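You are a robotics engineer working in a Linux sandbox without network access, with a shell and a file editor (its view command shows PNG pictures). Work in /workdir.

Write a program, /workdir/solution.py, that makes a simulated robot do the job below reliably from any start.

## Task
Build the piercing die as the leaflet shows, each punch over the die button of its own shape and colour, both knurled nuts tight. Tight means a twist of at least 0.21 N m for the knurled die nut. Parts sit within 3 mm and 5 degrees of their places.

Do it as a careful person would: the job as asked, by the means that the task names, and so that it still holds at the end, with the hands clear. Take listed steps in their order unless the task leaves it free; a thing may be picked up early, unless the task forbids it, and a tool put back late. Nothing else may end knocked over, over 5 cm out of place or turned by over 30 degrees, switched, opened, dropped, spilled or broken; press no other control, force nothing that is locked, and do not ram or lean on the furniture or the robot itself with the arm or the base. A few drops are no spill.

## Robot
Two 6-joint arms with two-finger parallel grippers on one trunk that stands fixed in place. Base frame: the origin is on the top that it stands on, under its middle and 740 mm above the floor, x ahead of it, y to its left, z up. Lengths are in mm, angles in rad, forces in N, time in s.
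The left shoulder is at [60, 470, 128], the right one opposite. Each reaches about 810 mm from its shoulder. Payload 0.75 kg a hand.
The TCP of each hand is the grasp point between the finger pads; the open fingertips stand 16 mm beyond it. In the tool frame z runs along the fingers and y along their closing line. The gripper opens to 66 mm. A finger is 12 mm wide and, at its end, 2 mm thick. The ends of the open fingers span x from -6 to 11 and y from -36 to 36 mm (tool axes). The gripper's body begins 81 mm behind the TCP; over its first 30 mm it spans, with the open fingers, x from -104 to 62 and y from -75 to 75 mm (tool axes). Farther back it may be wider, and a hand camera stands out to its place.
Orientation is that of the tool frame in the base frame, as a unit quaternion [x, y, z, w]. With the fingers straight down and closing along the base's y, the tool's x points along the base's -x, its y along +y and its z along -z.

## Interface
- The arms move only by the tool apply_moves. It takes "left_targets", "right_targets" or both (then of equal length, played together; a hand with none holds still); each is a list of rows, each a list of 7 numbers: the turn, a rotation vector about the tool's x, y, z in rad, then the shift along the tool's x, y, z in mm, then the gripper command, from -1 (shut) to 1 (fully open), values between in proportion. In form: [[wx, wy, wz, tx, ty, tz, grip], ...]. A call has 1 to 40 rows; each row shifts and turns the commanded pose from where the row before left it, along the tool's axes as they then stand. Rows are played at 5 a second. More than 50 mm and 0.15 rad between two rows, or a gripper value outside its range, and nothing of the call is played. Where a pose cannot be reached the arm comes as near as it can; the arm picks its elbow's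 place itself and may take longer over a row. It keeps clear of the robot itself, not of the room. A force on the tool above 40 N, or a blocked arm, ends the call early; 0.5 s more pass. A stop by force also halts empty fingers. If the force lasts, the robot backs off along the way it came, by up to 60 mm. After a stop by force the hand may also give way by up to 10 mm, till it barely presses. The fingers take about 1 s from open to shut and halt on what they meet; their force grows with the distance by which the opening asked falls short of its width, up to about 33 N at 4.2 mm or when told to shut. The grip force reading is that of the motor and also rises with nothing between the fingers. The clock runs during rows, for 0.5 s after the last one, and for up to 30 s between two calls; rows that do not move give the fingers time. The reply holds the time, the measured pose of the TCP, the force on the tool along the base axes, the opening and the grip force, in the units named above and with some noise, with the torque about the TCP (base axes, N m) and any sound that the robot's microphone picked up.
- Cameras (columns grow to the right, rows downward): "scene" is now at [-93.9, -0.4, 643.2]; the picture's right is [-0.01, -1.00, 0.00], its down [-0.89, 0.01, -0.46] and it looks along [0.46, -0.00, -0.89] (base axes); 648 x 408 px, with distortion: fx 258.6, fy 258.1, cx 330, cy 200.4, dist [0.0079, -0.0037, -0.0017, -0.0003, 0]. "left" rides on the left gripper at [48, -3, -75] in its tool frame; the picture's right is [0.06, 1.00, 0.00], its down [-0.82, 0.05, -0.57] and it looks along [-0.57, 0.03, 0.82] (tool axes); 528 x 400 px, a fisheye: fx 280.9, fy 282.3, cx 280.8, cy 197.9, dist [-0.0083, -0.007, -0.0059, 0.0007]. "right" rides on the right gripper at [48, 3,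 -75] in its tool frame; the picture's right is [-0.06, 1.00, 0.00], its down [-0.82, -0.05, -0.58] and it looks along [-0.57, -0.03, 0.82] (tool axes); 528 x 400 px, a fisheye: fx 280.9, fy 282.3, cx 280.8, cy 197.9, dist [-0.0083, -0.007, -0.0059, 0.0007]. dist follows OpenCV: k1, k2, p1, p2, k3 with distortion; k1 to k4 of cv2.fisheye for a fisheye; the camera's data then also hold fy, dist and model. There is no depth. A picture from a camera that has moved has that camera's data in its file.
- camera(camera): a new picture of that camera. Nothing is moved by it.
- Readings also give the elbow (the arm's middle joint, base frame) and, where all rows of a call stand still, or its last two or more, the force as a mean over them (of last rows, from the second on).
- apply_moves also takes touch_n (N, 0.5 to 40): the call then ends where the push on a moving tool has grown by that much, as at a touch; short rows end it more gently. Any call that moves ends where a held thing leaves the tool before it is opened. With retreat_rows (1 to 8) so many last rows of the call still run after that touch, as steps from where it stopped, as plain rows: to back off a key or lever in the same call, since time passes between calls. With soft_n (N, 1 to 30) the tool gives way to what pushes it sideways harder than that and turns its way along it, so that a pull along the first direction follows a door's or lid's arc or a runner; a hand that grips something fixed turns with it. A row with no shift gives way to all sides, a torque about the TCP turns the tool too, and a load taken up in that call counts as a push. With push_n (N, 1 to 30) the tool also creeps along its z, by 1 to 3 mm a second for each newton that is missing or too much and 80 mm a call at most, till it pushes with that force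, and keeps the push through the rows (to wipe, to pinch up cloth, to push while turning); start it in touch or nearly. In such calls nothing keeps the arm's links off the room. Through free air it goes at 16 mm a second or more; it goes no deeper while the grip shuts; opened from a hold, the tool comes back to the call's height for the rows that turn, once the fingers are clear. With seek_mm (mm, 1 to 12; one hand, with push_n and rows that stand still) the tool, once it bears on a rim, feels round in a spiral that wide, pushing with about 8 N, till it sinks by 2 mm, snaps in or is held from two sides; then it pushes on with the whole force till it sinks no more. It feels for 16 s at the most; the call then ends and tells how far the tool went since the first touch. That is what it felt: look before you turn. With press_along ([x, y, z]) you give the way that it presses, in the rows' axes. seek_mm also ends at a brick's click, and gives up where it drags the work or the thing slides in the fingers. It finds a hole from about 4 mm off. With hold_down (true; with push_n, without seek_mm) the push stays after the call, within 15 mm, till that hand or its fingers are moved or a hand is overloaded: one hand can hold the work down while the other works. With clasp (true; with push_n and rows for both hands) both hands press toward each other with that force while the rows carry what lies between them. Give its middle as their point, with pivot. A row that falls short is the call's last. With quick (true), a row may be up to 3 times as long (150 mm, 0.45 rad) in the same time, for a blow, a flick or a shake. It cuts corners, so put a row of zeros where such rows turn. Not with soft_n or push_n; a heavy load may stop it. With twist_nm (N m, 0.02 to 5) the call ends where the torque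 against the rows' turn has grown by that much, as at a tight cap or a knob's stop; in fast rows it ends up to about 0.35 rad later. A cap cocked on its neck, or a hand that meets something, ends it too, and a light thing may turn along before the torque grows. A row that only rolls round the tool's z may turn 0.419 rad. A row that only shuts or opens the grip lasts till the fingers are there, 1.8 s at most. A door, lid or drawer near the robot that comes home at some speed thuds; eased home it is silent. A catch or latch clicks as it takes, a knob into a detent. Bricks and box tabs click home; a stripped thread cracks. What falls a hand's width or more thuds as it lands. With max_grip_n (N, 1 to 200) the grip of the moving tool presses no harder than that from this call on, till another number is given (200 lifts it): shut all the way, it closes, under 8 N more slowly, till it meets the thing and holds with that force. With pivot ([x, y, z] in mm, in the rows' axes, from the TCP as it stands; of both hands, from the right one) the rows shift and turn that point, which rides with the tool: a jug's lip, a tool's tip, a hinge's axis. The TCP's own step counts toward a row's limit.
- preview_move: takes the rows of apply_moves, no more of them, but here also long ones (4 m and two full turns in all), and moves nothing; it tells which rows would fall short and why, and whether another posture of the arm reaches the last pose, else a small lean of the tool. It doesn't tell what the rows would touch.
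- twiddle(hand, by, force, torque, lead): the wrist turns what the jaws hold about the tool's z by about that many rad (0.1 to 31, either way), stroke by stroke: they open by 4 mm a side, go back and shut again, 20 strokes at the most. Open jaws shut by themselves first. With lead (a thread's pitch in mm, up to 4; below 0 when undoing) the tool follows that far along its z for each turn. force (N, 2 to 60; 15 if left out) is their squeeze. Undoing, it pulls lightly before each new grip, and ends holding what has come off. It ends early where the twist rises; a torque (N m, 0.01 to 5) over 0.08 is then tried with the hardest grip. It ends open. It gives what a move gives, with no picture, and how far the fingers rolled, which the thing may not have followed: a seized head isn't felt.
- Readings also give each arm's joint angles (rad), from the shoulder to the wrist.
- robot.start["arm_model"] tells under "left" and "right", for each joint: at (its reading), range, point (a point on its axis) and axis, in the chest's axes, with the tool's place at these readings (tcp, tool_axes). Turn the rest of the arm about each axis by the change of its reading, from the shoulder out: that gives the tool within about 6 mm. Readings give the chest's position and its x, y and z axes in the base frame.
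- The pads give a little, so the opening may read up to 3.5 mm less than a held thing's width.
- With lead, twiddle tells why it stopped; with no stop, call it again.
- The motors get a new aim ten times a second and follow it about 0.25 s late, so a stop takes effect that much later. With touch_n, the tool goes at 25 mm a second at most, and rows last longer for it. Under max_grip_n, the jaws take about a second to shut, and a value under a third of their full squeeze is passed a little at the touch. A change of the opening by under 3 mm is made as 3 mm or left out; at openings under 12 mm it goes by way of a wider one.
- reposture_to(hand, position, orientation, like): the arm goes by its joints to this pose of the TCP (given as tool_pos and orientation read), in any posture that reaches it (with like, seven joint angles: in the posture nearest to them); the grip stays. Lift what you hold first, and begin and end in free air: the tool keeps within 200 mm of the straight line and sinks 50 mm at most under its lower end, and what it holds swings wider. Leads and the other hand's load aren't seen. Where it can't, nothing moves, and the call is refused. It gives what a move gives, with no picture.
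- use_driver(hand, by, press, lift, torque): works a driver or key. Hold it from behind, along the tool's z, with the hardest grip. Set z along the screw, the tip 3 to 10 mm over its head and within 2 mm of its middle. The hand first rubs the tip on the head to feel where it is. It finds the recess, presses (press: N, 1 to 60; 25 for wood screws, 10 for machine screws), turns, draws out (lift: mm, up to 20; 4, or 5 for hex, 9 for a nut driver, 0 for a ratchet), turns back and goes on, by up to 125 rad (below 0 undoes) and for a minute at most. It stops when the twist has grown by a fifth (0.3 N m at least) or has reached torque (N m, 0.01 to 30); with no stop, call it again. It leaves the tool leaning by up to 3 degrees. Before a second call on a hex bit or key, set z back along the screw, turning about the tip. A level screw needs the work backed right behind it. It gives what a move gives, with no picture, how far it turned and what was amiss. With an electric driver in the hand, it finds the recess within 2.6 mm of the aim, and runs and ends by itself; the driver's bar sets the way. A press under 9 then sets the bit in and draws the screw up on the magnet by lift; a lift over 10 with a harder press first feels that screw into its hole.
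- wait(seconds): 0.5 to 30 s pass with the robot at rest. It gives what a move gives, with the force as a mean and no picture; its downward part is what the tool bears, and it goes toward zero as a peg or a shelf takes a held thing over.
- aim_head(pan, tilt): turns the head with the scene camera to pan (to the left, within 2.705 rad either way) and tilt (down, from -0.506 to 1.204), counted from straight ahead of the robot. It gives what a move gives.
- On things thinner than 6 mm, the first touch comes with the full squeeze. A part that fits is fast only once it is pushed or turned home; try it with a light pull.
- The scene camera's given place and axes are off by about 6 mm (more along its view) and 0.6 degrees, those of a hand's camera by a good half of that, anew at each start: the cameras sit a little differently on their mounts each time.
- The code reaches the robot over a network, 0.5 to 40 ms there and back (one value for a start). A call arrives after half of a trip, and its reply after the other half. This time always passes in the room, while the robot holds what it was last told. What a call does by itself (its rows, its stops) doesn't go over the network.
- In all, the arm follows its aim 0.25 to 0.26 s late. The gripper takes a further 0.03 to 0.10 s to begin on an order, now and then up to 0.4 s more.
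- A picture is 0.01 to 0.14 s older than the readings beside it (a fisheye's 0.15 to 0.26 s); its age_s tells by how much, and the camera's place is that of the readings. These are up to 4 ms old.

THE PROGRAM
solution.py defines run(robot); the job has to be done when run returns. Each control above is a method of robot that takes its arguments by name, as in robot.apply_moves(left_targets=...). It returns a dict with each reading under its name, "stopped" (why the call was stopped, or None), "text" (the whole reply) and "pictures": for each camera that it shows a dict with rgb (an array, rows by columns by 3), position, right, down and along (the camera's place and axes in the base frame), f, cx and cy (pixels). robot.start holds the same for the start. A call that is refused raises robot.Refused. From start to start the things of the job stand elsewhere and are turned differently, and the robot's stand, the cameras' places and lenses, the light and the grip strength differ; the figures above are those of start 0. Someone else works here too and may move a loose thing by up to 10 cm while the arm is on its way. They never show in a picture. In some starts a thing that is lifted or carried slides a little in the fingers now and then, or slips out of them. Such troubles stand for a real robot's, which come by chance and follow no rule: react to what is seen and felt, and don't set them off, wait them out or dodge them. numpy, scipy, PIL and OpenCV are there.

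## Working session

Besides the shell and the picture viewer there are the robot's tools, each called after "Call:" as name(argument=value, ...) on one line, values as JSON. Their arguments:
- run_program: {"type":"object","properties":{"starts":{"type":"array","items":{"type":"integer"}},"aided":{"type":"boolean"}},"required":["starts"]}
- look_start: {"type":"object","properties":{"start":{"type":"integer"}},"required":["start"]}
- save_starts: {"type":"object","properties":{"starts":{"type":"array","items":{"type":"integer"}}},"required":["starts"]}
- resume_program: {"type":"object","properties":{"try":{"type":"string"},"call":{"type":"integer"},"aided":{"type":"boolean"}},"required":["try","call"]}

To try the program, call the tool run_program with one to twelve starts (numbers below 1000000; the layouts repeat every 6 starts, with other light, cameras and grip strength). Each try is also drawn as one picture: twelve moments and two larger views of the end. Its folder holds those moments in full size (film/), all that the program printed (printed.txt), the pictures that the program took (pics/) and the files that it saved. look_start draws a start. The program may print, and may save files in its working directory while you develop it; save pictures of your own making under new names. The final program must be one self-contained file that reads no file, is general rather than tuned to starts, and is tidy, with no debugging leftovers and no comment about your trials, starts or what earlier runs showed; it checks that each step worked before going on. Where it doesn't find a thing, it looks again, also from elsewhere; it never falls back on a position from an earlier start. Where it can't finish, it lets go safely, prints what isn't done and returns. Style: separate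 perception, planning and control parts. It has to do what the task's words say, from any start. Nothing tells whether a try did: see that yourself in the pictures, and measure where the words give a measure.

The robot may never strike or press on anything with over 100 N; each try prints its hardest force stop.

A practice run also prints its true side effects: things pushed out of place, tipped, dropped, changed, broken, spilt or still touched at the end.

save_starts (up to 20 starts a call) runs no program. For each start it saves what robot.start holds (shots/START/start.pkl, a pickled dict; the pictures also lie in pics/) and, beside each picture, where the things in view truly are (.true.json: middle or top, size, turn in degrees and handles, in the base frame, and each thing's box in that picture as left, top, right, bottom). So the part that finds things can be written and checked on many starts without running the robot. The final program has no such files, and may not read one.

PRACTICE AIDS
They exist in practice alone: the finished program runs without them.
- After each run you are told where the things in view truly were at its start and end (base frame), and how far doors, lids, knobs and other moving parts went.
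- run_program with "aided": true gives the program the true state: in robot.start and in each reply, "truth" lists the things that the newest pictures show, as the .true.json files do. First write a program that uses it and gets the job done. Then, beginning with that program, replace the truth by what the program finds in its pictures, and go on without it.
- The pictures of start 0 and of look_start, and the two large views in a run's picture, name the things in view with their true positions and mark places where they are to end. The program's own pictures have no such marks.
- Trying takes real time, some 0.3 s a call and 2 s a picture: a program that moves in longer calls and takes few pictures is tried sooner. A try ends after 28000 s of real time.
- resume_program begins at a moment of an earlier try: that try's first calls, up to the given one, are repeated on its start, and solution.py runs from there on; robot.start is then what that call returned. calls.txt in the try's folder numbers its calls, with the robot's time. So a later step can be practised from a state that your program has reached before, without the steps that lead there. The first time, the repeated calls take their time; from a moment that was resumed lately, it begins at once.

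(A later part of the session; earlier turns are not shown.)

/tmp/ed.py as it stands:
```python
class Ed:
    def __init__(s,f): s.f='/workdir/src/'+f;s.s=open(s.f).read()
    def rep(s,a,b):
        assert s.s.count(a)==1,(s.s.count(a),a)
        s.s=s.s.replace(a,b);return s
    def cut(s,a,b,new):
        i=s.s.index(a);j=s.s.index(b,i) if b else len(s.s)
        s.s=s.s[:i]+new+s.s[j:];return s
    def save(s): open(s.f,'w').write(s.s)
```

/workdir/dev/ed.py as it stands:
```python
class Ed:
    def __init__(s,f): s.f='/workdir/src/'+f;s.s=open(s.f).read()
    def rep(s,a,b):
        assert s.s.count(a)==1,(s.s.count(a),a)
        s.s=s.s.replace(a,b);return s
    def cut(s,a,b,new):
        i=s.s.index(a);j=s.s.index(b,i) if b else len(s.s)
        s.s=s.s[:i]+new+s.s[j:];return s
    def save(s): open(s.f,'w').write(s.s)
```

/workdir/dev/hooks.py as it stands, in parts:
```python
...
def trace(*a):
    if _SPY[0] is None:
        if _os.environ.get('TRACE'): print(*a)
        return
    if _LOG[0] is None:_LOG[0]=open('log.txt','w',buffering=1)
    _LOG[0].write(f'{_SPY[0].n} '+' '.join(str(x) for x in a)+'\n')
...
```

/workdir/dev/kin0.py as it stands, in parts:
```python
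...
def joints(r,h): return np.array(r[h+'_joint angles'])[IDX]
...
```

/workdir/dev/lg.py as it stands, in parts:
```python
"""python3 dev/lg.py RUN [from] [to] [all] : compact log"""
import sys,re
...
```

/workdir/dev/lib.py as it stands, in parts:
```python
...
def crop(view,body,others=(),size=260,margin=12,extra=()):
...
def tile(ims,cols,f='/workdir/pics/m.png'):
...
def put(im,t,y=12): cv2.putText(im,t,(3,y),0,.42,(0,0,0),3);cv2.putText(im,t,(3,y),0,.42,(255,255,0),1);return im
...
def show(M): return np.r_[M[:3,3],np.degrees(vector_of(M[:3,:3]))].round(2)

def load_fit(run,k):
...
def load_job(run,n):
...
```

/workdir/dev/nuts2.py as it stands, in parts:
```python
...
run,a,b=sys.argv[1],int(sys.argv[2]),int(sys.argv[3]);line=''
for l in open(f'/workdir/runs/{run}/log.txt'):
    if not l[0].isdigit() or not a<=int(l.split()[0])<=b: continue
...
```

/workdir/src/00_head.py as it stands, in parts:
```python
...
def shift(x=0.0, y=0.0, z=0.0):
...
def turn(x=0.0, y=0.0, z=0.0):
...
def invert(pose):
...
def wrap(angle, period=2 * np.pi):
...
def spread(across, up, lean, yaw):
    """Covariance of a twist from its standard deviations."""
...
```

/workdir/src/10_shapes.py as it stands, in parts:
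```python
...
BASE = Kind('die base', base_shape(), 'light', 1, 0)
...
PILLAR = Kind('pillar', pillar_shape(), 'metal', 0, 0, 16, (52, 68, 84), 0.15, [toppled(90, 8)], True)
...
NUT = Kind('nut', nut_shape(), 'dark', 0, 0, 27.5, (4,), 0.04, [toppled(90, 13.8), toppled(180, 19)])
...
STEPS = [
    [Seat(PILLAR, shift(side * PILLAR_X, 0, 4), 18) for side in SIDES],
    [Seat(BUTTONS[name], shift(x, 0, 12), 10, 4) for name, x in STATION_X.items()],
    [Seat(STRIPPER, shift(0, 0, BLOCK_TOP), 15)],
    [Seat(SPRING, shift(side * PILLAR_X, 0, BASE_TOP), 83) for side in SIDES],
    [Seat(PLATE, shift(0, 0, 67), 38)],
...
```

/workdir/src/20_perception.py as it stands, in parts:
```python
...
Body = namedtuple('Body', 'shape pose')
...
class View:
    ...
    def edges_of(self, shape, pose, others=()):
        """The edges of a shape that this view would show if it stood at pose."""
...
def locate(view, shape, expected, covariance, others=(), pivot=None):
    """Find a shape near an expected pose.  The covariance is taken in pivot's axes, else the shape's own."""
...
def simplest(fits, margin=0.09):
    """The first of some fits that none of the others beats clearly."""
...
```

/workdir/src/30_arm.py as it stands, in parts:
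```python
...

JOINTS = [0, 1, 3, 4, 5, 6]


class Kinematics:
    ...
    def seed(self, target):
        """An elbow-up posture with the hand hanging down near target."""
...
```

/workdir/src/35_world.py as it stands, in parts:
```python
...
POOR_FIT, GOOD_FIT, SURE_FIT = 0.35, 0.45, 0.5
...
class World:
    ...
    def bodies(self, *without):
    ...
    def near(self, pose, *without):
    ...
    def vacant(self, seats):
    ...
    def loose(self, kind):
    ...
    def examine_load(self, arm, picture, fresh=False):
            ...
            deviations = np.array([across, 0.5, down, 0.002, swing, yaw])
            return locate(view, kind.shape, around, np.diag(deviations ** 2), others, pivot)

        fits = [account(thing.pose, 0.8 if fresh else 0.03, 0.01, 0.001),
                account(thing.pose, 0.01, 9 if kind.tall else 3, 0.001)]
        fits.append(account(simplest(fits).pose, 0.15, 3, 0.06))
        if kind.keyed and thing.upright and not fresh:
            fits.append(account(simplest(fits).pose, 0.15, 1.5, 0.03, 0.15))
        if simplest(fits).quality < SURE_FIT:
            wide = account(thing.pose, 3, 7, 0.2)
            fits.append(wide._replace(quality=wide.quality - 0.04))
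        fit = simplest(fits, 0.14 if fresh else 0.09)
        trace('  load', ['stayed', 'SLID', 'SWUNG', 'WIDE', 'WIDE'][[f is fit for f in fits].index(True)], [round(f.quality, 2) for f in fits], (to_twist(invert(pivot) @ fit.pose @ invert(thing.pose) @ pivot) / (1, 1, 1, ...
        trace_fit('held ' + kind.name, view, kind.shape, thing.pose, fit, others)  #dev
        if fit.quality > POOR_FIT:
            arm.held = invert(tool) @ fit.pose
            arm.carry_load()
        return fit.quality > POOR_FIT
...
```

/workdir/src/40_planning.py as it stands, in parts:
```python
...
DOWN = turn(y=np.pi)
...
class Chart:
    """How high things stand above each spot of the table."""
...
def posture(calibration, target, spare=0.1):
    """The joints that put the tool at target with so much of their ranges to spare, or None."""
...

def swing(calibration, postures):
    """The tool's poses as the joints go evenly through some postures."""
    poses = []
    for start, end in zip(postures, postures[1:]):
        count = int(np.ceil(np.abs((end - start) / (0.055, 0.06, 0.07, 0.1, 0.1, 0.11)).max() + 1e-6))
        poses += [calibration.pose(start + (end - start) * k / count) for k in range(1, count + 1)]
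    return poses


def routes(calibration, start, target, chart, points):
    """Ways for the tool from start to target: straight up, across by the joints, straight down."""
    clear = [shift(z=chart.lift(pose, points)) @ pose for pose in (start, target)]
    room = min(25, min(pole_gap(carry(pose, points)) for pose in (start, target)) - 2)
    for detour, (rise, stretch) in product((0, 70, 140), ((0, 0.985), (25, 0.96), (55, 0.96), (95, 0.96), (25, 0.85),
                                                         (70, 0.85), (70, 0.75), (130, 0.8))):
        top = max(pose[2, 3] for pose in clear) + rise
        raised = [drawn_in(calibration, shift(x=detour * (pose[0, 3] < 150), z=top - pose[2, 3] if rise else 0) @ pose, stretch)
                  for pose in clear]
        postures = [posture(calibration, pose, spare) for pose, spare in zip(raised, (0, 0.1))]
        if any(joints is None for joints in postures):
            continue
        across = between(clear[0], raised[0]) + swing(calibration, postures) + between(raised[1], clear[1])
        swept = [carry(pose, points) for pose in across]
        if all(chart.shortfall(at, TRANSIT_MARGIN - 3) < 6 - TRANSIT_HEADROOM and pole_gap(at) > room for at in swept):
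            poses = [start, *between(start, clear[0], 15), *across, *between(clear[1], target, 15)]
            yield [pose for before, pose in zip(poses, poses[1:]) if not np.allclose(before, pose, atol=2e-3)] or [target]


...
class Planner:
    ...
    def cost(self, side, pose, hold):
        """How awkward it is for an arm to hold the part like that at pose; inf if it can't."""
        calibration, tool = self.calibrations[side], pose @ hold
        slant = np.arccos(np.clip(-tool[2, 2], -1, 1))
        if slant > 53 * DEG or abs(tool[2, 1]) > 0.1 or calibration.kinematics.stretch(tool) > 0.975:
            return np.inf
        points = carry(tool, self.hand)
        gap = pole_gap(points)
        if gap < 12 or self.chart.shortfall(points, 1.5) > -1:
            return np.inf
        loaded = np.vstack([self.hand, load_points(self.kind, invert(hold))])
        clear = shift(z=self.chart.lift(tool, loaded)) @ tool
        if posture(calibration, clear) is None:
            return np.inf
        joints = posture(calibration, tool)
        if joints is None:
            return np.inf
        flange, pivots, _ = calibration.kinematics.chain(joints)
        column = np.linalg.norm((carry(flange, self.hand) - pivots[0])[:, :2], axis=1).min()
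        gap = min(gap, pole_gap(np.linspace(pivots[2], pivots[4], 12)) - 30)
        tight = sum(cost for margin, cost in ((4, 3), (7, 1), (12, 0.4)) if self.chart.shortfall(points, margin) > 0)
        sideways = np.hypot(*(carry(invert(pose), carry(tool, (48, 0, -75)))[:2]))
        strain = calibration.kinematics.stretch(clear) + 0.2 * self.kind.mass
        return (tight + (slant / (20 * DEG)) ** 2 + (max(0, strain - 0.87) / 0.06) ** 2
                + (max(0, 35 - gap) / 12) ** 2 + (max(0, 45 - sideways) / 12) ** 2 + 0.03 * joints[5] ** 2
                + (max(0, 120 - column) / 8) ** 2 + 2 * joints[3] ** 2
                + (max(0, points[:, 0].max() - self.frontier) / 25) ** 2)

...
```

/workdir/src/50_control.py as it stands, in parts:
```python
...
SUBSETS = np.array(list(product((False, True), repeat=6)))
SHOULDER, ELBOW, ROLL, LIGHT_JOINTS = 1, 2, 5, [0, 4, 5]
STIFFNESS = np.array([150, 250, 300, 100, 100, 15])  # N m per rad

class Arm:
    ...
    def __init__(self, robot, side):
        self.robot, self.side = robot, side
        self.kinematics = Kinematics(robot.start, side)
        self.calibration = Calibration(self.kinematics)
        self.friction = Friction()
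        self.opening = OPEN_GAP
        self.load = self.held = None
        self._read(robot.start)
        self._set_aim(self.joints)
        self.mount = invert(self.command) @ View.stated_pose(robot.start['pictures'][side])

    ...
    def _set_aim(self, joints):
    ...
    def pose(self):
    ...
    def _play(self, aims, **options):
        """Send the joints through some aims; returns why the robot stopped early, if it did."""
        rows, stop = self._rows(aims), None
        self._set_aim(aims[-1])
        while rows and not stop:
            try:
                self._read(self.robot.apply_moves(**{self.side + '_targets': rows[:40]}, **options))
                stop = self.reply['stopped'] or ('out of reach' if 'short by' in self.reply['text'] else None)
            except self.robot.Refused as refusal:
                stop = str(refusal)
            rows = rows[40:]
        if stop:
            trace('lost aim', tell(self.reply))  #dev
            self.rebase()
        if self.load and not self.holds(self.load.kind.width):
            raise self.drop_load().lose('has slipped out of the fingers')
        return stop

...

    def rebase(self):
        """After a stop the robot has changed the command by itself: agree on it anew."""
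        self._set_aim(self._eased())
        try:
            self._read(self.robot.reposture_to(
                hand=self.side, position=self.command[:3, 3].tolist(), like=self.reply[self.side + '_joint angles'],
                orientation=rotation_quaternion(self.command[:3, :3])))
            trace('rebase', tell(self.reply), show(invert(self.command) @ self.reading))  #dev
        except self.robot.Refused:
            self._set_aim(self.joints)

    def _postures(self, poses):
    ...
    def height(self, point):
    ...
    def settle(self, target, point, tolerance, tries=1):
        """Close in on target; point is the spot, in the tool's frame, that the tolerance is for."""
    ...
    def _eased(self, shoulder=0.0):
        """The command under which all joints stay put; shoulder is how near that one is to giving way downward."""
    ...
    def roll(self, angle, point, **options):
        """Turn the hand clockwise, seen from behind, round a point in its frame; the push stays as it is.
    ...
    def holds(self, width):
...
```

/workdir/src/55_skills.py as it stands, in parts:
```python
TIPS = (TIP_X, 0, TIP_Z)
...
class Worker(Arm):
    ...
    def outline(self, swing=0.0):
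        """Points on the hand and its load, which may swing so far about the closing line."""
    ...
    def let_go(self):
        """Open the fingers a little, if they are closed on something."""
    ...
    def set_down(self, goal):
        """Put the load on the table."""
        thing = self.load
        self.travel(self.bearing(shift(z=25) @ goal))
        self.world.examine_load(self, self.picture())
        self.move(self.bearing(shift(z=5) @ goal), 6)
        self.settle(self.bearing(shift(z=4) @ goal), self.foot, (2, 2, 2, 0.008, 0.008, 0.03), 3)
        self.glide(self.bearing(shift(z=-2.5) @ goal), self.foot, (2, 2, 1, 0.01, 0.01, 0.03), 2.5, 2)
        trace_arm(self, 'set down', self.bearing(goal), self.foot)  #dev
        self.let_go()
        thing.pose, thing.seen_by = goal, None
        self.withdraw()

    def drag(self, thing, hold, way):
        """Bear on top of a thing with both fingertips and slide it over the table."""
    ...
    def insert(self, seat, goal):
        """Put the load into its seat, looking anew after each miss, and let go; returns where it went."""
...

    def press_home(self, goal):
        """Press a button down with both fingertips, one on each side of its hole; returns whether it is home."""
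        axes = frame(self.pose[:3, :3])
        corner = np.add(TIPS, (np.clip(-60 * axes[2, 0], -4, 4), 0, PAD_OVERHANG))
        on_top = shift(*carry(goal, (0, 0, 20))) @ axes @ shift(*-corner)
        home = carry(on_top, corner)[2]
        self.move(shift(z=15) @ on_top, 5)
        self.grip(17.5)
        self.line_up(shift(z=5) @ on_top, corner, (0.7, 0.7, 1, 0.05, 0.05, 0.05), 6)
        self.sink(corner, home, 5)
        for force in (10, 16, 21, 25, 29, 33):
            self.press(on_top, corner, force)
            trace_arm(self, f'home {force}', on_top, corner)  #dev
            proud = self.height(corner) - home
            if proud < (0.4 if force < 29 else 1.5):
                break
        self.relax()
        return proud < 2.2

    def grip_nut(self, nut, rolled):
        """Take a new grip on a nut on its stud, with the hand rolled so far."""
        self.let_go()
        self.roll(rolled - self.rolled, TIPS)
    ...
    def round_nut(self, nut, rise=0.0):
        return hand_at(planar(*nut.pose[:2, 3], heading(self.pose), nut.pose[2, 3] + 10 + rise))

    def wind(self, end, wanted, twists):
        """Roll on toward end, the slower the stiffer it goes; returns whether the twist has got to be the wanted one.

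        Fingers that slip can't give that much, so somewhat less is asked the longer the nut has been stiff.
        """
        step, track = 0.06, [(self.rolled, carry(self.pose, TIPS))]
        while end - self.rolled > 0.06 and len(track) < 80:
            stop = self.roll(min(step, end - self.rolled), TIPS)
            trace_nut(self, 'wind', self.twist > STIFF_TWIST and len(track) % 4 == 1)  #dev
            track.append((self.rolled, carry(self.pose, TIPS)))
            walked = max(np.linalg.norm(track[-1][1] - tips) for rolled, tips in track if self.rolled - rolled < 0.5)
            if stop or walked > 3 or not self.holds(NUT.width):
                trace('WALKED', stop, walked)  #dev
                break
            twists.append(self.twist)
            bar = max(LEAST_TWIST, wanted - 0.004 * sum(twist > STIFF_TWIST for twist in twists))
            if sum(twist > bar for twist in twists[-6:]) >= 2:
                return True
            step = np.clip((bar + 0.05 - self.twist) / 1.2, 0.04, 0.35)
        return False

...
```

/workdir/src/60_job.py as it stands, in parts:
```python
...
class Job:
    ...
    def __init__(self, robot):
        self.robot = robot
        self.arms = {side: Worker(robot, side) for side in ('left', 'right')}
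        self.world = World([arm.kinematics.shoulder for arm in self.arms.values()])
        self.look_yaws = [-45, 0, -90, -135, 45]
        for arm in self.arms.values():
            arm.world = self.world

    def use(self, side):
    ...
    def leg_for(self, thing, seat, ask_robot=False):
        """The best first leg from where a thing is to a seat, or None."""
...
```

```bash
cd /workdir && grep -m1 "^1244 preview" runs/028_start34/log.txt; cat > /tmp/r.py <<'E'
import sys,glob;sys.path.insert(0,'/workdir/dev')
from lib import *
job=load_job('028_start34',1222);W=job.world;t=W.loose(NUT)[0];seat=W.vacant(STEPS[-1])[0];leg=job.leg_for(t,seat);a=job.arms[leg.side]
print(leg.side,leg.cost,show(t.pose@leg.hold@DOWN),a.kinematics.limits.T)
start=shift(z=15)@t.pose@leg.hold;a.joints=posture(a.calibration,start);print(a.joints);a.load=t;a.held=invert(leg.hold);a.gap=27
ch=Chart(W.bodies(t))
for rt in islice(routes(a.calibration,start,shift(z=25)@leg.goal@leg.hold,ch,a.outline(.5)),8):
    P=np.array(a._postures(rt));print(len(rt),P[:,4].round(2)[:24],P[:,3].round(2)[[0,6,12,18]],show(rt[8])[:3])
E
python3 /tmp/r.py
```

```text
1244 preview right hand would fall short: row 7, 8, 9, 10, 11, 12, 13, 14, 15, 16, 17, 18 (row 7: joint 6 at its end (1 is at the shoulder); short by 24.0 mm and 0.017 rad; another posture of the arm reaches the l
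right 15.754265484015747 [-13.78 -96.97  19.86   7.85   7.85 -89.76] [[-3.05 -1.82  0.03 -3.05 -1.83 -3.05]
 [ 3.05  1.22  3.11  3.05  2.2   3.05]]
[ 1.76  0.17  2.07 -0.05  0.72 -2.89]
26 [0.77 0.82 0.87 0.91 0.95 0.99 1.04 1.08 1.13 1.18 1.2  1.22 1.24 1.26 1.28 1.3  1.32 1.34 1.36 1.28 1.21 1.14 1.08 1.04] [-0.05  0.01  0.06  0.08] [106.22 -96.97 160.03]
24 [0.77 0.82 0.87 0.89 0.92 0.96 0.99 1.02 1.06 1.1  1.12 1.14 1.16 1.18 1.2  1.22 1.24 1.26 1.2  1.14 1.08 1.04 1.01 0.98] [-0.05  0.01  0.06  0.09] [106.22 -96.97 138.6 ]
23 [0.77 0.82 0.87 0.89 0.92 0.96 0.99 1.02 1.06 1.1  1.11 1.12 1.13 1.15 1.16 1.13 1.11 1.1  1.08 1.08 1.04 1.01 0.98] [-0.05  0.01  0.07  0.09] [106.22 -96.97 138.6 ]
26 [0.77 0.82 0.87 0.91 0.97 1.02 1.07 1.13 1.18 1.24 1.29 1.3  1.32 1.33 1.34 1.35 1.3  1.26 1.22 1.18 1.14 1.11 1.08 1.04] [-0.05  0.    0.06  0.09] [ 91.22 -96.97 176.1 ]
```

```bash
cd /workdir && cp -r src /tmp/src_028 && cat > /tmp/e.py <<'E'
import sys;sys.path.insert(0,'/workdir/dev')
from ed import Ed
e=Ed('40_planning.py')
e.rep('''        if any(joints is None for joints in postures):
            continue
''','''        rolls = [calibration.kinematics.seed(pose)[ROLL] for pose in clear]
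        if any(joints is None or abs(joints[ROLL] - roll) > np.pi for joints, roll in zip(postures, rolls)):
            continue
''')
e.rep("0.03 * joints[5] ** 2","0.03 * joints[ROLL] ** 2")
e.save()
e=Ed('30_arm.py')
e.rep('''JOINTS = [0, 1, 3, 4, 5, 6]
''','''JOINTS = [0, 1, 3, 4, 5, 6]
SHOULDER, ELBOW, ROLL, LIGHT_JOINTS = 1, 2, 5, [0, 4, 5]
''').save()
e=Ed('50_control.py')
e.rep('''SHOULDER, ELBOW, ROLL, LIGHT_JOINTS = 1, 2, 5, [0, 4, 5]
''','')
e.rep('''        self.load = self.held = None
''','''        self.load = self.held = self.partner = None
''')
e.rep('''            self.rebase()
        if self.load and''','''            self.rebase(self._eased())
            self.partner.rebase(self.partner.aim)
        if self.load and''')
e.rep('''    def rebase(self):
        """After a stop the robot has changed the command by itself: agree on it anew."""
        self._set_aim(self._eased())
''','''    def rebase(self, aim):
        """Agree anew on the command after the robot has changed it by itself, as a stop does for both arms."""
        self._set_aim(aim)
''')
e.save()
e=Ed('55_skills.py')
e.rep('''        self.rebase()
''','''        self.rebase(self._eased())
''')
e.rep('''        self.let_go()
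        self.roll(rolled - self.rolled, TIPS)
''','''        self.let_go()
        if self.height(TIPS) < nut.pose[2, 3] + NUT_GRIP - 2:
            self.settle(self.round_nut(nut), TIPS, (1.5, 1.5, 1, 0.03, 0.03, 0.05), 2)
        self.roll(rolled - self.rolled, TIPS)
''')
e.rep("nut.pose[2, 3] + 10 + rise","nut.pose[2, 3] + NUT_GRIP + rise")
e.rep('''RUBS = ''','''NUT_GRIP = 11.5  # The fingertips' height above a nut's seat; lower down they would brush the pillar.
RUBS = ''')
e.rep('''            if stop or walked > 3 or not self.holds(NUT.width):''','''            sunk = track[0][1][2] - self.height(TIPS)
            if stop or walked > 3 or sunk > 3.5 or not self.holds(NUT.width):''')
e.rep("trace('WALKED', stop, walked)","trace('WALKED', stop, round(walked, 1), round(sunk, 1))")
e.rep("wanted - 0.004 *","wanted - 0.006 *")
e.save()
e=Ed('60_job.py')
e.rep('''        for arm in self.arms.values():
            arm.world = self.world
''','''        for arm, partner in permutations(self.arms.values()):
            arm.world, arm.partner = self.world, partner
''').save()
e=Ed('35_world.py')
e.rep('''        if simplest(fits).quality < SURE_FIT:
''','''        # A pillar mirrors what is round it, so it never fits as well as the other parts.
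        if simplest(fits).quality < (POOR_FIT if kind is PILLAR else SURE_FIT):
''').save()
E
python3 /tmp/e.py; python3 /tmp/r.py | cut -c1-150; export OMP_NUM_THREADS=1; (python3 dev/t_plan.py 4,10,16,22,28 > /tmp/plan.txt 2>&1 &); python3 dev/t_plan.py 0,1,2,3,5,8,9,11 > /tmp/plan2.txt 2>&1; sleep 5; grep -hE "start|NO PLAN|RELAY|None|Error" /tmp/plan.txt /tmp/plan2.txt | cut -c1-190
```

```text
right 15.84662590880153 [-13.78 -95.78  21.34  23.51 -23.51  87.74] [[-3.05 -1.82  0.03 -3.05 -1.83 -3.05]
 [ 3.05  1.22  3.11  3.05  2.2   3.05]]
[ 1.81  0.06  2.32 -0.47  0.27  0.69]
27 [0.32 0.37 0.43 0.48 0.54 0.61 0.67 0.74 0.76 0.78 0.8  0.82 0.84 0.86 0.88 0.9  0.92 0.94 0.96 0.98 0.91 0.84 0.77 0.71] [-0.4  -0.05  0.1   0.24]
25 [0.32 0.37 0.43 0.47 0.53 0.59 0.65 0.67 0.69 0.71 0.73 0.75 0.78 0.8  0.82 0.84 0.86 0.88 0.9  0.84 0.77 0.71 0.68 0.66] [-0.4  -0.01  0.13  0.27]
27 [0.32 0.37 0.43 0.49 0.57 0.64 0.71 0.78 0.86 0.87 0.89 0.9  0.92 0.93 0.95 0.96 0.98 0.99 0.94 0.88 0.84 0.79 0.75 0.71] [-0.4  -0.07  0.11  0.27]
29 [0.32 0.37 0.43 0.46 0.5  0.54 0.59 0.64 0.7  0.75 0.77 0.79 0.81 0.83 0.85 0.87 0.88 0.9  0.92 0.94 0.96 0.98 0.91 0.84] [-0.4   0.02  0.19  0.24]
25 [0.32 0.37 0.43 0.45 0.47 0.5  0.54 0.58 0.62 0.67 0.69 0.7  0.72 0.74 0.76 0.77 0.79 0.81 0.78 0.75 0.73 0.71 0.68 0.66] [-0.4   0.02  0.23  0.31]
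28 [0.32 0.37 0.43 0.47 0.52 0.57 0.63 0.69 0.75 0.81 0.87 0.89 0.9  0.92 0.93 0.95 0.96 0.98 0.99 0.94 0.88 0.84 0.79 0.75] [-0.4  -0.01  0.18  0.26]
start 4 [153.05  47.23  -0.    -0.     0.   -90.01]
  nut       3s | r 17.1 col 224 at [-12. -92.] yaw 90->90 lean 30 route 26 RELAY | l 2.0 col 392 at [255.  60.] yaw -90->-75 lean 0 route 16
start 10 [173.55  51.97   0.     0.    -0.   -89.13]
  nut       3s | r 16.3 col 224 at [  7. -92.] yaw 90->76 lean 30 route 26 RELAY | l 1.2 col 382 at [300.  45.] yaw 151->-74 lean 0 route 34
start 16 [149.47  54.82   0.     0.     0.   -90.07]
  nut       3s | r 16.2 col 231 at [-17. -87.] yaw 90->90 lean 30 route 26 RELAY | l 1.0 col 392 at [255.  60.] yaw -90->-75 lean 0 route 16
start 22 [164.34  48.34   0.     0.    -0.   -89.39]
  nut       3s | r 14.8 col 221 at [ -3. -95.] yaw 90->91 lean 30 route 27 RELAY | l 1.0 col 399 at [270.  60.] yaw -89->-74 lean 0 route 16
start 28 [159.54  51.94   0.     0.    -0.   -90.31]
  nut       3s | r 17.0 col 229 at [ -7. -87.] yaw 90->75 lean 30 route 25 RELAY | l 1.1 col 405 at [285.  45.] yaw -150->-75 lean 0 route 24
start 0 [140.35  48.5   -0.     0.     0.    89.92]
start 1 [136.9   52.42  -0.     0.     0.    89.94]
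start 2 [167.77  -5.49   0.     0.    -0.   -89.57]
start 3 [158.62   8.26   0.     0.    -0.   -90.42]
start 5 [163.09 -43.57   0.     0.     0.   -90.26]
start 8 [158.47   9.45   0.     0.     0.   -89.89]
  cross but 1s | l 19.9 col 98 at [ 15. 333.] yaw -148->-180 lean 10 route 27 RELAY | r 0.5 col 446 at [255.   0.] yaw 90->90 lean 0 route 9
start 9 [162.62   0.86   0.     0.    -0.   -90.02]
start 11 [172.2  -47.95  -0.     0.     0.   -89.97]
```

```bash
cd /workdir && cat > /tmp/e.py <<'E'
import sys;sys.path.insert(0,'/workdir/dev')
from ed import Ed
e=Ed('40_planning.py')
e.rep('''def swing(calibration, postures):''','''def unwound(kinematics, pose, last_roll):
    """The pose, rolled back if the wrist would pass the end of its range on its way from last_roll."""
    roll = last_roll + wrap(kinematics.seed(pose)[ROLL] - last_roll)
    return pose @ turn(z=kinematics.sense * (np.clip(roll, -2.88, 2.88) - roll))


def swing(calibration, postures):''')
e.rep('''        rolls = [calibration.kinematics.seed(pose)[ROLL] for pose in clear]
''','')
e.rep('''    room = min(25,''','''    rolls = [calibration.kinematics.seed(pose)[ROLL] for pose in clear]
    room = min(25,''')
e.rep('''                  for pose in clear]
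''','''                  for pose in clear]
        raised = [unwound(calibration.kinematics, pose, roll) for pose, roll in zip(raised, rolls)]
''')
e.save()
E
python3 /tmp/e.py; sed -i 's/P\[:,4\]/P[:,5]/' /tmp/r.py; python3 /tmp/r.py | cut -c1-150 | head -6; export OMP_NUM_THREADS=1; (python3 dev/t_plan.py 4,10,16,22,28 > /tmp/plan.txt 2>&1 &); python3 dev/t_plan.py 0,2,8,14,20,26,9,11 > /tmp/plan2.txt 2>&1; sleep 5; grep -hE "start|NO PLAN|RELAY|None|Error" /tmp/plan.txt /tmp/plan2.txt | cut -c1-190 | sed 's/^\(start [0-9]*\).*/\1/'
```

```text
right 15.754265484015747 [-13.78 -96.97  19.86   7.85   7.85 -89.76] [[-3.05 -1.82  0.03 -3.05 -1.83 -3.05]
 [ 3.05  1.22  3.11  3.05  2.2   3.05]]
[ 1.76  0.17  2.07 -0.05  0.72 -2.89]
70 [-2.9  -2.9  -2.9  -2.9  -2.9  -2.9  -2.89 -2.89 -2.88 -2.77 -2.66 -2.55 -2.45 -2.34 -2.23 -2.12 -2.01 -1.9  -1.79 -1.68 -1.57 -1.46 -1.35 -1.25] [
68 [-2.9  -2.9  -2.9  -2.9  -2.91 -2.91 -2.9  -2.9  -2.9  -2.89 -2.78 -2.67 -2.56 -2.45 -2.35 -2.24 -2.13 -2.02 -1.91 -1.8  -1.69 -1.58 -1.47 -1.36] [
67 [-2.9  -2.9  -2.9  -2.9  -2.9  -2.91 -2.91 -2.9  -2.9  -2.9  -2.79 -2.68 -2.57 -2.46 -2.35 -2.24 -2.13 -2.02 -1.91 -1.8  -1.69 -1.58 -1.47 -1.37] [
start 4
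  nut       3s | r 17.0 col 251 at [-12. -92.] yaw -90->-90 lean 10 route 67 RELAY | l 2.0 col 446 at [255.   0.] yaw -90->-75 lean 0 route 21
start 10
  nut       2s | r 16.3 col 224 at [  7. -92.] yaw 90->76 lean 30 route 26 RELAY | l 1.2 col 382 at [300.  45.] yaw 151->-74 lean 0 route 34
start 16
  nut       2s | r 16.2 col 231 at [-17. -87.] yaw 90->90 lean 30 route 26 RELAY | l 1.0 col 392 at [255.  60.] yaw -90->-75 lean 0 route 16
start 22
  nut       3s | r 14.8 col 247 at [ -3. -95.] yaw -90->-89 lean 10 route 65 RELAY | l 1.2 col 452 at [270.   0.] yaw -89->-74 lean 0 route 22
start 28
  nut       4s | r 17.0 col 229 at [ -7. -87.] yaw 90->75 lean 30 route 25 RELAY | l 1.1 col 405 at [285.  45.] yaw -150->-75 lean 0 route 24
start 0
start 2
start 8
  cross but 1s | l 19.9 col 98 at [ 15. 333.] yaw -148->-180 lean 10 route 27 RELAY | r 0.5 col 446 at [255.   0.] yaw 90->90 lean 0 route 9
start 14
  cross but 1s | l 19.2 col 109 at [ 29. 329.] yaw 122->-1 lean 40 route 51 RELAY | r 0.6 col 425 at [315. -30.] yaw 179->89 lean 0 route 22
start 20
  cross but 1s | l 20.6 col 108 at [ 24. 332.] yaw 34->-1 lean 40 route 32 RELAY | r 1.6 col 450 at [315.   0.] yaw 179->89 lean 0 route 22
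  nut       3s | r 13.3 col 225 at [-17. -93.] yaw 90->89 lean 30 route 26 RELAY | l 0.0 col 420 at [285.  45.] yaw -91->-76 lean 0 route 16
start 26
start 9
start 11
```

```bash
cd /workdir && python3 dev/lg.py 028_start30 526 540 | cut -c1-150 | grep -v fit#; python3 dev/lg.py 028_start31 298 310 | cut -c1-150| grep -v fit#; python3 dev/lg.py 028_start35 536 548 | cut -c1-150| grep -v fit#; for s in 30 31 32 33 34 35; do python3 dev/lg.py 028_start$s | grep -E " home [0-9]|CHECKPOINT fitting the (.*button|strip)" | awk '/CHECK/{printf " | "} / home /{gsub(/\]/,"",$6); printf "%s:%s ",$3,$6}'; echo; done
```

```text
532 home 10 [0.43 -1.52 1.49] [-0.7 0.3 0.1] lead [3 7 27 11 -8 4] F [2 14 14] 
533 home 16 [0.32 -1.36 0.75] [-0.4 0.1 0.1] lead [2 27 30 15 -4 2] F [2 17 23] 
534 home 21 [0.26 -1.05 0.59] [-0.2 0 0.1] lead [2 40 33 16 1 2] F [2 16 26] 
535 lost aim ['stops so far: 1, the hardest at 40 N', 'stopped in row 4 (right hand): the force on the tool passed its limit at 40 N (the readings are
536 rebase ['stops so far: 1, the hardest at 40 N'] [4.3 -2.6 14.5 0.3 1.5 0] 
536 home 25 [0.39 -0.4 0.08] [0 0.4 0] lead [4 -30 6 8 -2 0] F [3 17 4] 
539 CHECKPOINT fitting the stripper robot 638s real 658s 
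540 leg stripper right final 1.4 [290 -169 19 8 -7.7 91.8] 
303 home 10 [-0.44 0.2 2.9] [0 -0.4 -0.2] lead [-3 19 6 23 14 -12] F [0 1 11] 
304 home 16 [-0.33 -0.03 1.22] [0.1 0 0] lead [-1 33 10 17 15 -5] F [0 7 17] 
305 home 21 [-0.41 0.02 0.5] [0.2 0 0] lead [-1 45 15 17 14 -5] F [-1 6 24] 
306 lost aim ['stops so far: 1, the hardest at 40 N', 'stopped in row 3 (right hand): the force on the tool passed its limit at 40 N (the readings are
307 rebase ['stops so far: 1, the hardest at 40 N'] [2.9 -3.1 12.3 0.6 1.2 -0.2] 
307 home 25 [-0.64 0.07 0.59] [0.2 0.1 0] lead [1 -21 -7 13 7 -1] F [2 6 3] 
308 home 29 [-0.61 0.15 0.59] [0.3 0.4 0] lead [2 62 23 8 12 1] F [1 5 30] 
539 home 10 [0.59 2.44 2.96] [0.5 0.2 0.1] lead [-1 21 18 12 -1 -2] F [4 -20 20] 
540 home 16 [0.61 2.38 2.84] [0.3 0.1 0.1] lead [-1 38 22 11 2 -3] F [4 -18 25] 
541 home 21 [0.61 2.16 2.43] [0.2 0.1 0.1] lead [-1 49 26 11 6 -3] F [3 -19 30] 
542 home 25 [0.62 2.14 2.45] [0.2 0.1 0.1] lead [-1 58 31 10 7 -3] F [2 -6 27] 
543 home 29 [0.51 2.29 2.09] [0.3 0.1 0.1] lead [-1 66 35 11 8 -3] F [1 -12 31] 
544 lost aim ['stops so far: 1, the hardest at 40 N', 'stopped in row 4 (left hand): the force on the tool passed its limit at 40 N (the readings are 
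545 rebase ['stops so far: 1, the hardest at 40 N'] [3.4 1.6 12.5 -0.1 1.3 0] 
545 home 33 [0.57 2.41 2.18] [0.2 0.7 0.4] lead [0 -24 2 6 1 0] F [5 -21 6] 
548 CHECKPOINT fitting the stripper robot 619s real 650s 
 | 10:0.12  | 10:-0.04  | 10:1.49 16:0.75 21:0.59 25:0.08  | 
 | 10:2.9 16:1.22 21:0.5 25:0.59 29:0.59  | 10:3.46 16:2.62 21:2.38 25:2.07 29:1.11  | 10:2.6 16:1.62 21:1.12 25:1.09 29:0.51  | 
 | 10:4.5 16:1.98 21:-0.22  |  | 10:5.5 16:2.5 21:-0.1  |  | 10:0.79 16:-0.49  | 
 | 10:1.46 16:0.04  | 10:0.05  | 10:2.49 16:1.35 21:0.22  | 
 | 10:-0.54  | 10:2.9 16:2.09 21:1.4 25:0.96 29:0.33  | 10:-0.07  |  | 
 | 10:1.6 16:-0.56  | 10:2.25 16:1.23 21:-0.23  | 10:2.96 16:2.84 21:2.43 25:2.45 29:2.09 33:2.18  | 
```

```bash
cd /workdir && python3 dev/lg.py 028_start35 470 540 all | grep -E "leg|HOME|down|trim|lined" | tail -12 | cut -c1-170; sed -n '/^def base_shape/,/^def rack/p' src/10_shapes.py; grep -n "^STATION_X\|^BLOCK_TOP\|^PILLAR_X\|^TIP_X\|BASE_TOP, " src/*.py | head; python3 dev/lg.py 028_start35 545 610 all | grep "fit#" | cut -c1-80
```

```text
497 trim [0 0 0 0 -2 0] [-0.19 0.45 0] [0.2 0.7 -0.1] lead [0 -11 0 19 -7 -10] F [-1 11 -1] 
498 trim [0 0 0 0 -2 0] [-0.19 0.45 0] [0.2 0.7 -0.1] lead [0 -11 0 19 -8 -10] F [-3 18 -4] 
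499 trim [0 0 0 0 3 4] [0.21 -0.84 0.6] [-0.1 0.6 -0.2] lead [0 -11 2 19 -6 -7] F [-1 3 1] 
501 lined [-0.49 -0.04 0.46] [0 0.8 -0.3] lead [-2 -12 1 15 -3 -2] F [-2 10 -1] 
514 down [-0.15 -0.84 4.86] [-0.2 0 -0.2] lead [-3 16 20 13 3 -6] F [0 -1 12] 
516 HOME? [0.4 -0.8 4.9 -0.2 0.1 -0.1] 
521 trim [0 0 0 -5 -6 0] [-0.8 -1.26 15.16] [-0.7 0.3 0] lead [-3 -10 2 11 -3 -4] F [0 -3 3] 
522 trim [1 0 0 0 7 4] [1.05 -3.46 14] [-1.4 -0.3 -0.2] lead [-3 -10 -3 15 5 -2] F [4 -15 4] 
523 trim [0 0 0 -4 0 2] [-0.42 -2.4 13.5] [-1 -0.1 -0.1] lead [0 -11 -4 13 6 0] F [-1 4 0] 
524 trim [0 0 0 -4 0 2] [-0.42 -2.4 13.5] [-1 -0.1 -0.1] lead [0 -11 -4 9 6 3] F [-1 5 -1] 
525 trim [0 0 0 0 -7 6] [0.24 -0.57 13.6] [-0.5 -0.2 0] lead [0 -10 -3 12 -3 2] F [-4 23 -4] 
526 trim [0 0 0 0 -1 2] [0.55 -1.74 13.74] [-0.9 -0.2 0.4] lead [0 -10 -3 12 -2 0] F [2 -4 2] 
def base_shape():
    shape = Shape(2.0)
    shape.plate(216.6, 96.2, 7.7, BASE_TOP)
    for x in STATION_X.values():
        shape.outline(rectangle(25.9, 25.9, x=x), BASE_TOP, label='pocket')
    for side in (-1, 1):
        shape.rim(17, BASE_TOP, side * PILLAR_X, label='bore')
        shape.block(rectangle(13.3, 41.5, x=side * 58.2), BASE_TOP, BLOCK_TOP)
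        shape.rim(5.7, PIN_TOP - 0.4, side * PIN_X, PIN_Y, label='pin')
        shape.fill(polygon(7, 8, side * PIN_X, PIN_Y), BLOCK_TOP, PIN_TOP - 0.4)
        for y in (-35.1, 35.1):
            shape.block(polygon(12.6, 6, side * 94.2, y, np.pi / 2), BASE_TOP, BASE_TOP + 2, False, 'bolt')
    return shape


def rack_shape():
src/10_shapes.py:4:BASE_TOP, BLOCK_TOP, PIN_TOP = 22.0, 35.0, 50.0
src/10_shapes.py:5:STATION_X = {'round': -34.0, 'diamond': 0.0, 'cross': 34.0}
src/10_shapes.py:6:PILLAR_X, STUD_X, PIN_X, PIN_Y = 85.0, 58.0, 58.0, -10.0
src/10_shapes.py:8:TIP_X, TIP_Z = 3.4, 16.0
src/10_shapes.py:155:        shape.outline(rectangle(25.9, 25.9, x=x), BASE_TOP, label='pocket')
src/10_shapes.py:157:        shape.rim(17, BASE_TOP, side * PILLAR_X, label='bore')
src/10_shapes.py:158:        shape.block(rectangle(13.3, 41.5, x=side * 58.2), BASE_TOP, BLOCK_TOP)
src/10_shapes.py:162:            shape.block(polygon(12.6, 6, side * 94.2, y, np.pi / 2), BASE_TOP, BASE_TOP + 2, False, 'bolt')
553 fit#77 stripper 0.73 181 [-1.1 -0.1 0.2 -0.1 0 0.2] 
555 fit#78 stripper 0.83 181 [0 0.6 0.6 -0.2 0 -0.1] 
559 fit#79 stripper 0.82 181 [0 0.9 1.9 0.1 0.1 -0.1] 
566 fit#80 held stripper 0.8 181 [0.3 0.5 0 0 0 -0.1] 
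570 fit#81 held stripper 0.76 181 [0 0 0 0 0 0] 
570 fit#82 die 0.85 147 [-0.6 0 -0.6 0 -0.1 0] 
577 fit#83 held stripper 0.78 181 [0 0 0 0 0 0] 
577 fit#84 die 0.93 119 [0.1 -0.2 0.4 0 0 -0.1] 
```

```bash
cd /workdir && cat > dev/t_btn.py <<'E'
import sys,re;sys.path.insert(0,'/workdir/dev')
from lib import *
ims=[]
for run in sys.argv[1:]:
    L=open(f'/workdir/runs/{run}/log.txt').read();i=L.index('CHECKPOINT fitting the stripper')
    for k in re.findall(r'fit#(\d+) die',L[i:])[:1]:
        d=load_fit(run,int(k));v=d['view'];die=d['fit'];out=[];B=[]
        for s in STEPS[1]:
            oth=[Body(BASE.shape,die)]+[b for b in d['others'] if b.shape is not s.kind.shape]
            f=locate(v,s.kind.shape,die@s.place,spread(.3,3,.003,.01),oth);out.append(f'{s.kind.name[:3]} z{(invert(die@s.place)@f.pose)[2,3]:.1f} q{f.quality:.2f} n{f.count}');B.append(Body(s.kind.shape,die@s.place))
        print(run,k,*out);ims.append(crop(v,Body(BASE.shape,die),d['others'],520,0,B))
tile(ims,3)
E
python3 dev/t_btn.py 028_start3{0,1,2,3,4,5}; ls runs/028_start35/pics | wc -l; ls runs/028_start35/film
```

```text
028_start30 80 rou z0.9 q0.74 n70 dia z0.1 q0.64 n93 cro z1.2 q0.63 n11
028_start31 79 rou z1.3 q0.75 n98 dia z0.4 q0.79 n93 cro z-9.5 q0.64 n27
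028_start32 99 rou z0.7 q0.65 n129 dia z0.2 q0.60 n125 cro z-1.4 q0.58 n15
028_start33 107 rou z1.1 q0.70 n132 dia z0.5 q0.60 n106 cro z0.0 q0.00 n0
028_start34 83 rou z1.1 q0.74 n132 dia z1.1 q0.66 n96 cro z3.8 q0.80 n26
028_start35 82 rou z0.0 q0.70 n129 dia z0.2 q0.65 n125 cro z1.4 q0.80 n9
308
00_0s.png
01_49s.png
02_133s.png
03_206s.png
04_317s.png
05_602s.png
06_742s.png
07_1016s.png
08_1252s.png
09_1540s.png
10_2106s.png
11_2297s.png
```

```bash
cd /workdir && cat > /tmp/b.py <<'E'
import sys,re;sys.path.insert(0,'/workdir/dev')
from lib import *
run='028_start35';s=STEPS[1][2];die=load_job(run,548).world.die;R=[]
for k in range(76,200):
    d=load_fit(run,k);v=d['view']
    if k>81 and d['tag']!='die': continue
    D=d['fit'] if d['tag']=='die' else die
    oth=[Body(BASE.shape,D)]+[b for b in d['others'] if b.shape not in (s.kind.shape,BASE.shape)]
    n=len(v.edges_of(s.kind.shape,D@s.place,oth).points);R.append((n,k,v,D,oth))
R.sort(key=lambda r:-r[0]);ims=[]
for n,k,v,D,oth in R[:4]:
    f=locate(v,s.kind.shape,D@s.place,spread(.3,3,.003,.01),oth);print(k,n,round((invert(D@s.place)@f.pose)[2,3],1),round(f.quality,2))
    ims.append(put(crop(v,Body(s.kind.shape,D@s.place),oth,330,25),str(k)))
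tile(ims,4)
E
python3 /tmp/b.py
```

```text
77 117 4.3 0.66
78 117 2.5 0.68
79 117 4.8 0.72
80 117 8.0 0.63
```

View /workdir/pics/m.png

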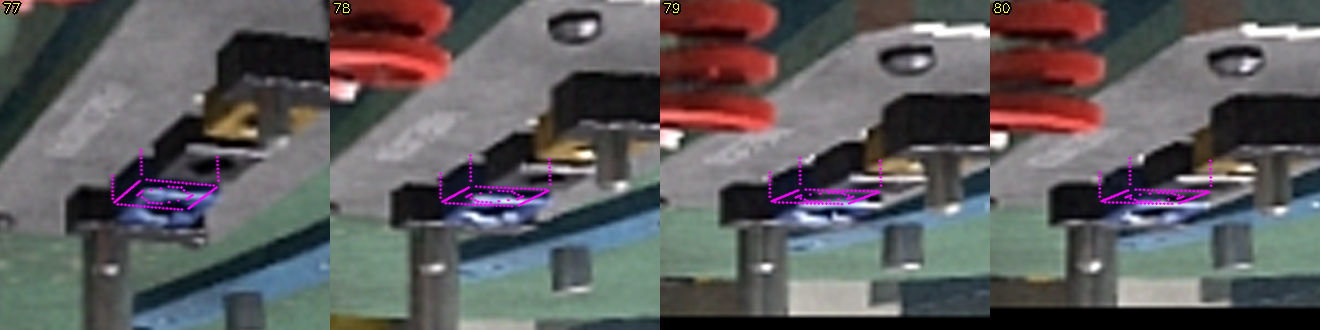

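```bash
cd /workdir && cat > /tmp/b.py <<'E'
import sys,re;sys.path.insert(0,'/workdir/dev')
from lib import *
run='028_start35';W=load_job(run,548).world;die=W.die;ims=[]
for k in (77,78):
    d=load_fit(run,k);v=d['view'];oth=W.near(die)[1:]
    f=locate(v,BASE.shape,die,spread(2,2,.005,.01),oth);D=f.pose;print('die',f.quality,show(invert(die)@D))
    for s in STEPS[1]:
        g=locate(v,s.kind.shape,D@s.place,spread(.3,3,.003,.01),[Body(BASE.shape,D)]+[b for b in oth if b.shape is not s.kind.shape]);print(k,s.kind.name,round((invert(D@s.place)@g.pose)[2,3],1),round(g.quality,2))
    ims.append(crop(v,Body(STEPS[1][1].kind.shape,D@STEPS[1][1].place),[],600,32,[Body(s.kind.shape,D@s.place) for s in STEPS[1][::2]])[::-1,::-1])
tile(ims,4)
E
python3 /tmp/b.py
```

```text
die 0.7893862469385079 [-0.73 -0.41  1.45  0.28 -0.08  0.06]
77 round button 1.5 0.77
77 diamond button 1.0 0.74
77 cross button 2.7 0.66
die 0.7974825081575445 [-1.57 -0.87  1.81  0.3  -0.17  0.06]
78 round button 0.8 0.77
78 diamond button 0.8 0.81
78 cross button 1.1 0.7
```

View /workdir/pics/m.png

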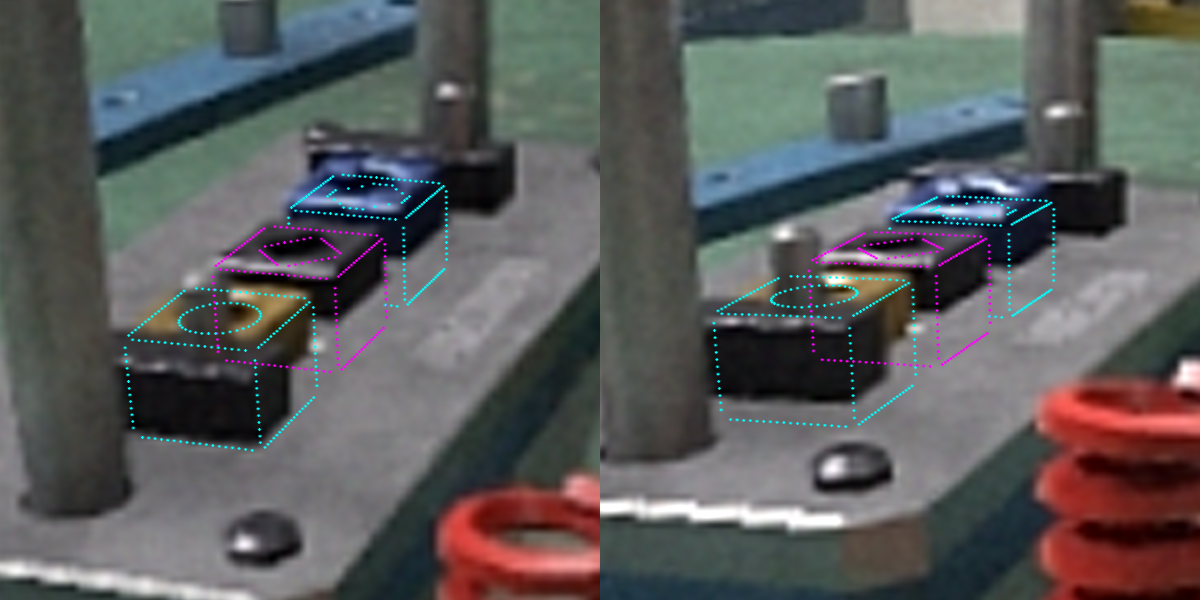

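```bash
cd /workdir && cat > /tmp/e.py <<'E'
import sys;sys.path.insert(0,'/workdir/dev')
from ed import Ed
e=Ed('55_skills.py')
e.rep('''    def press_home(self, goal):
        """Press a button down with both fingertips, one on each side of its hole; returns whether it is home."""''','''    def press_down(self, goal):
        """Press a button down with both fingertips, one on each side of its hole; returns how far it stands proud."""''')
e.rep('''        return proud < 2.2
''','''        return proud

    def press_home(self, goal):
        return self.press_down(goal) < 1.5 or self.press_down(goal) < 2.3
''').save()
E
python3 /tmp/e.py; cat dev/x_drop.py; grep -h -B3 "held thing left" runs/0{18,19,20,21,22,25,28}*/log.txt 2>/dev/null | grep -E "left the tool|load|glide" | cut -c1-140 | tail -24
```

```text
_DROPPED=set();_RNG=np.random.default_rng(int.from_bytes(_os.urandom(2),'big'))
_P_DROP={'pillar':.1,'button':.2,'stripper':.1,'spring':.5,'plate':.2,'punch':.45,'shoe':.2,'nut':.5}
_ONLY=globals().get('_ONLY')
_follow=Arm.follow;_reach=Worker.reach;_IN=[False]
def _reach2(self,target):
    _IN[0]=True
    try: return _reach(self,target)
    finally: _IN[0]=False
def _follow2(self,poses):
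    t=self.load
    if _IN[0] and t and id(t) not in _DROPPED and (not _ONLY or any(o in t.kind.name for o in _ONLY)):
        _DROPPED.add(id(t));k=int(_RNG.integers(2,7))
        if _RNG.random()>_P_DROP[t.kind.name.split()[-1]]: return _follow(self,poses)
        _follow(self,poses[:k])
        trace('SABOTAGE',t.kind.name,k,show(t.pose))
        self.robot.apply_moves(**{self.side+'_targets':[[0,0,0,0,0,0,min(1,2*(self.gap+6)/66-1)]]*3})
        self._play([self.aim]*3)
    _follow(self,poses)
Arm.follow=_follow2;Worker.reach=_reach2
_find=Job.find
def _find2(self,thing):
    key={'pillar':'die pillar','spring':'pillar spring','nut':'nut','stripper':'stripper','punch plate':'punch plate','top shoe':'shoe'}.get(thing.kind.name) or thing.kind.name.replace(' b',' die b').replace(' p',' piercing p')
    self.scene()
    trace('TRUE',[(t['centre'],t['yaw'],t['tilt']) for t in _SPY[0].truth or () if key in t['name']],'die',show(self.world.die))
    _find(self,thing)
    trace('FOUND',thing.kind.name,thing.middle.round(),round(tilt(thing.pose)/DEG),show(thing.pose))
Job.find=_find2
265   load stayed 0.60 [-0.5  0.3  0.   0.  -0.  -0. ] 0.58 [-0.   0.2 -0.8  0.  -0.  -0.1] 0.68 [-0.4  0.3  0.3  0.  -1.4  0. ]
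268 lost aim ['stopped in row 6 (right hand): the held thing left the tool; the commanded pose is now the measured one']
269 SETBACK the right arm was stopped: stopped in row 6 (right hand): the held thing left the tool; the commanded pose is now the measured o
1411 lost aim ['stopped in row 4 (right hand): the held thing left the tool; the commanded pose is now the measured one']
1421 lost aim ['stopped in row 7 (right hand): the held thing left the tool; the commanded pose is now the measured one']
1509 lost aim ['stopped in row 9 (right hand): the held thing left the tool; the commanded pose is now the measured one']
481   load stayed [0.74, 0.57, 0.6] [-1.3 -0.3 -0.  -0.   0.   0.1]
484 lost aim ['stops so far: 1, the hardest at 40 N', 'stopped in row 6 (right hand): the held thing left the tool; the commanded pose is no
951   load stayed [0.71, 0.7, 0.72] [ 0.1  0.  -0.  -0.   0.   0. ]
952 glide -4.0 [ -0.9    0.26 -25.03] [-0.4 -0.2  0. ] lead [ -3 -34  -1  -2  -1  -3] F [ 5 -9 -7]
953 lost aim ['stops so far: 1, the hardest at 40 N', 'stopped in row 2 (left hand): the held thing left the tool; the commanded pose is now
2061 lost aim ['stops so far: 2, the hardest at 40 N', 'stopped in row 1 (right hand): the held thing left the tool; the commanded pose is n
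2391 lost aim ['stops so far: 2, the hardest at 40 N', 'stopped in row 1 (right hand): the held thing left the tool; the commanded pose is n
2474 lost aim ['stops so far: 2, the hardest at 40 N', 'stopped in row 21 (right hand): the held thing left the tool; the commanded pose is 
393   load stayed [0.66, 0.66, 0.67] [ 0.2  0.1  0.  -0.  -0.   0.1]
396 lost aim ['stopped in row 8 (left hand): the held thing left the tool; the commanded pose is now the measured one']
```

```bash
cd /workdir && sed "s/^_P_DROP=.*/_P_DROP={'pillar':.6,'button':0,'stripper':0,'spring':0,'plate':0,'punch':.8,'shoe':0,'nut':0}/; s/integers(2,7)/integers(3,9)/" dev/x_drop.py > dev/x_drop2.py && cat dev/build.py && python3 dev/build.py dev "stop=fitting the top" extra=dev/x_drop2.py && tail -2 solution.py
```

```text
"""python3 dev/build.py final | dev [RUN CALL] [stop=NAME] [extra=FILE]"""
import sys,glob
a=[x for x in sys.argv[1:] if '=' not in x];o=dict(x.split('=') for x in sys.argv[1:] if '=' in x)
src='\n\n\n'.join(open(f).read().strip('\n') for f in sorted(glob.glob('/workdir/src/*.py')))+'\n'
if a[0]=='final': src=''.join(l for l in src.splitlines(True) if not l.rstrip().endswith('#dev'))
else:
    src+=open('/workdir/dev/hooks.py').read()+f"\nRESUME={repr(f'/workdir/runs/{a[1]}/ck_{a[2]}.pkl') if len(a)>1 else None}\nSTOP_AT={o.get('stop')!r}\n"
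    if 'extra' in o: src+=open(o['extra']).read()
compile(src,'s','exec');open(o.get('out','/workdir/solution.py'),'w').write(src)
    trace('FOUND',thing.kind.name,thing.middle.round(),round(tilt(thing.pose)/DEG),show(thing.pose))
Job.find=_find2
```

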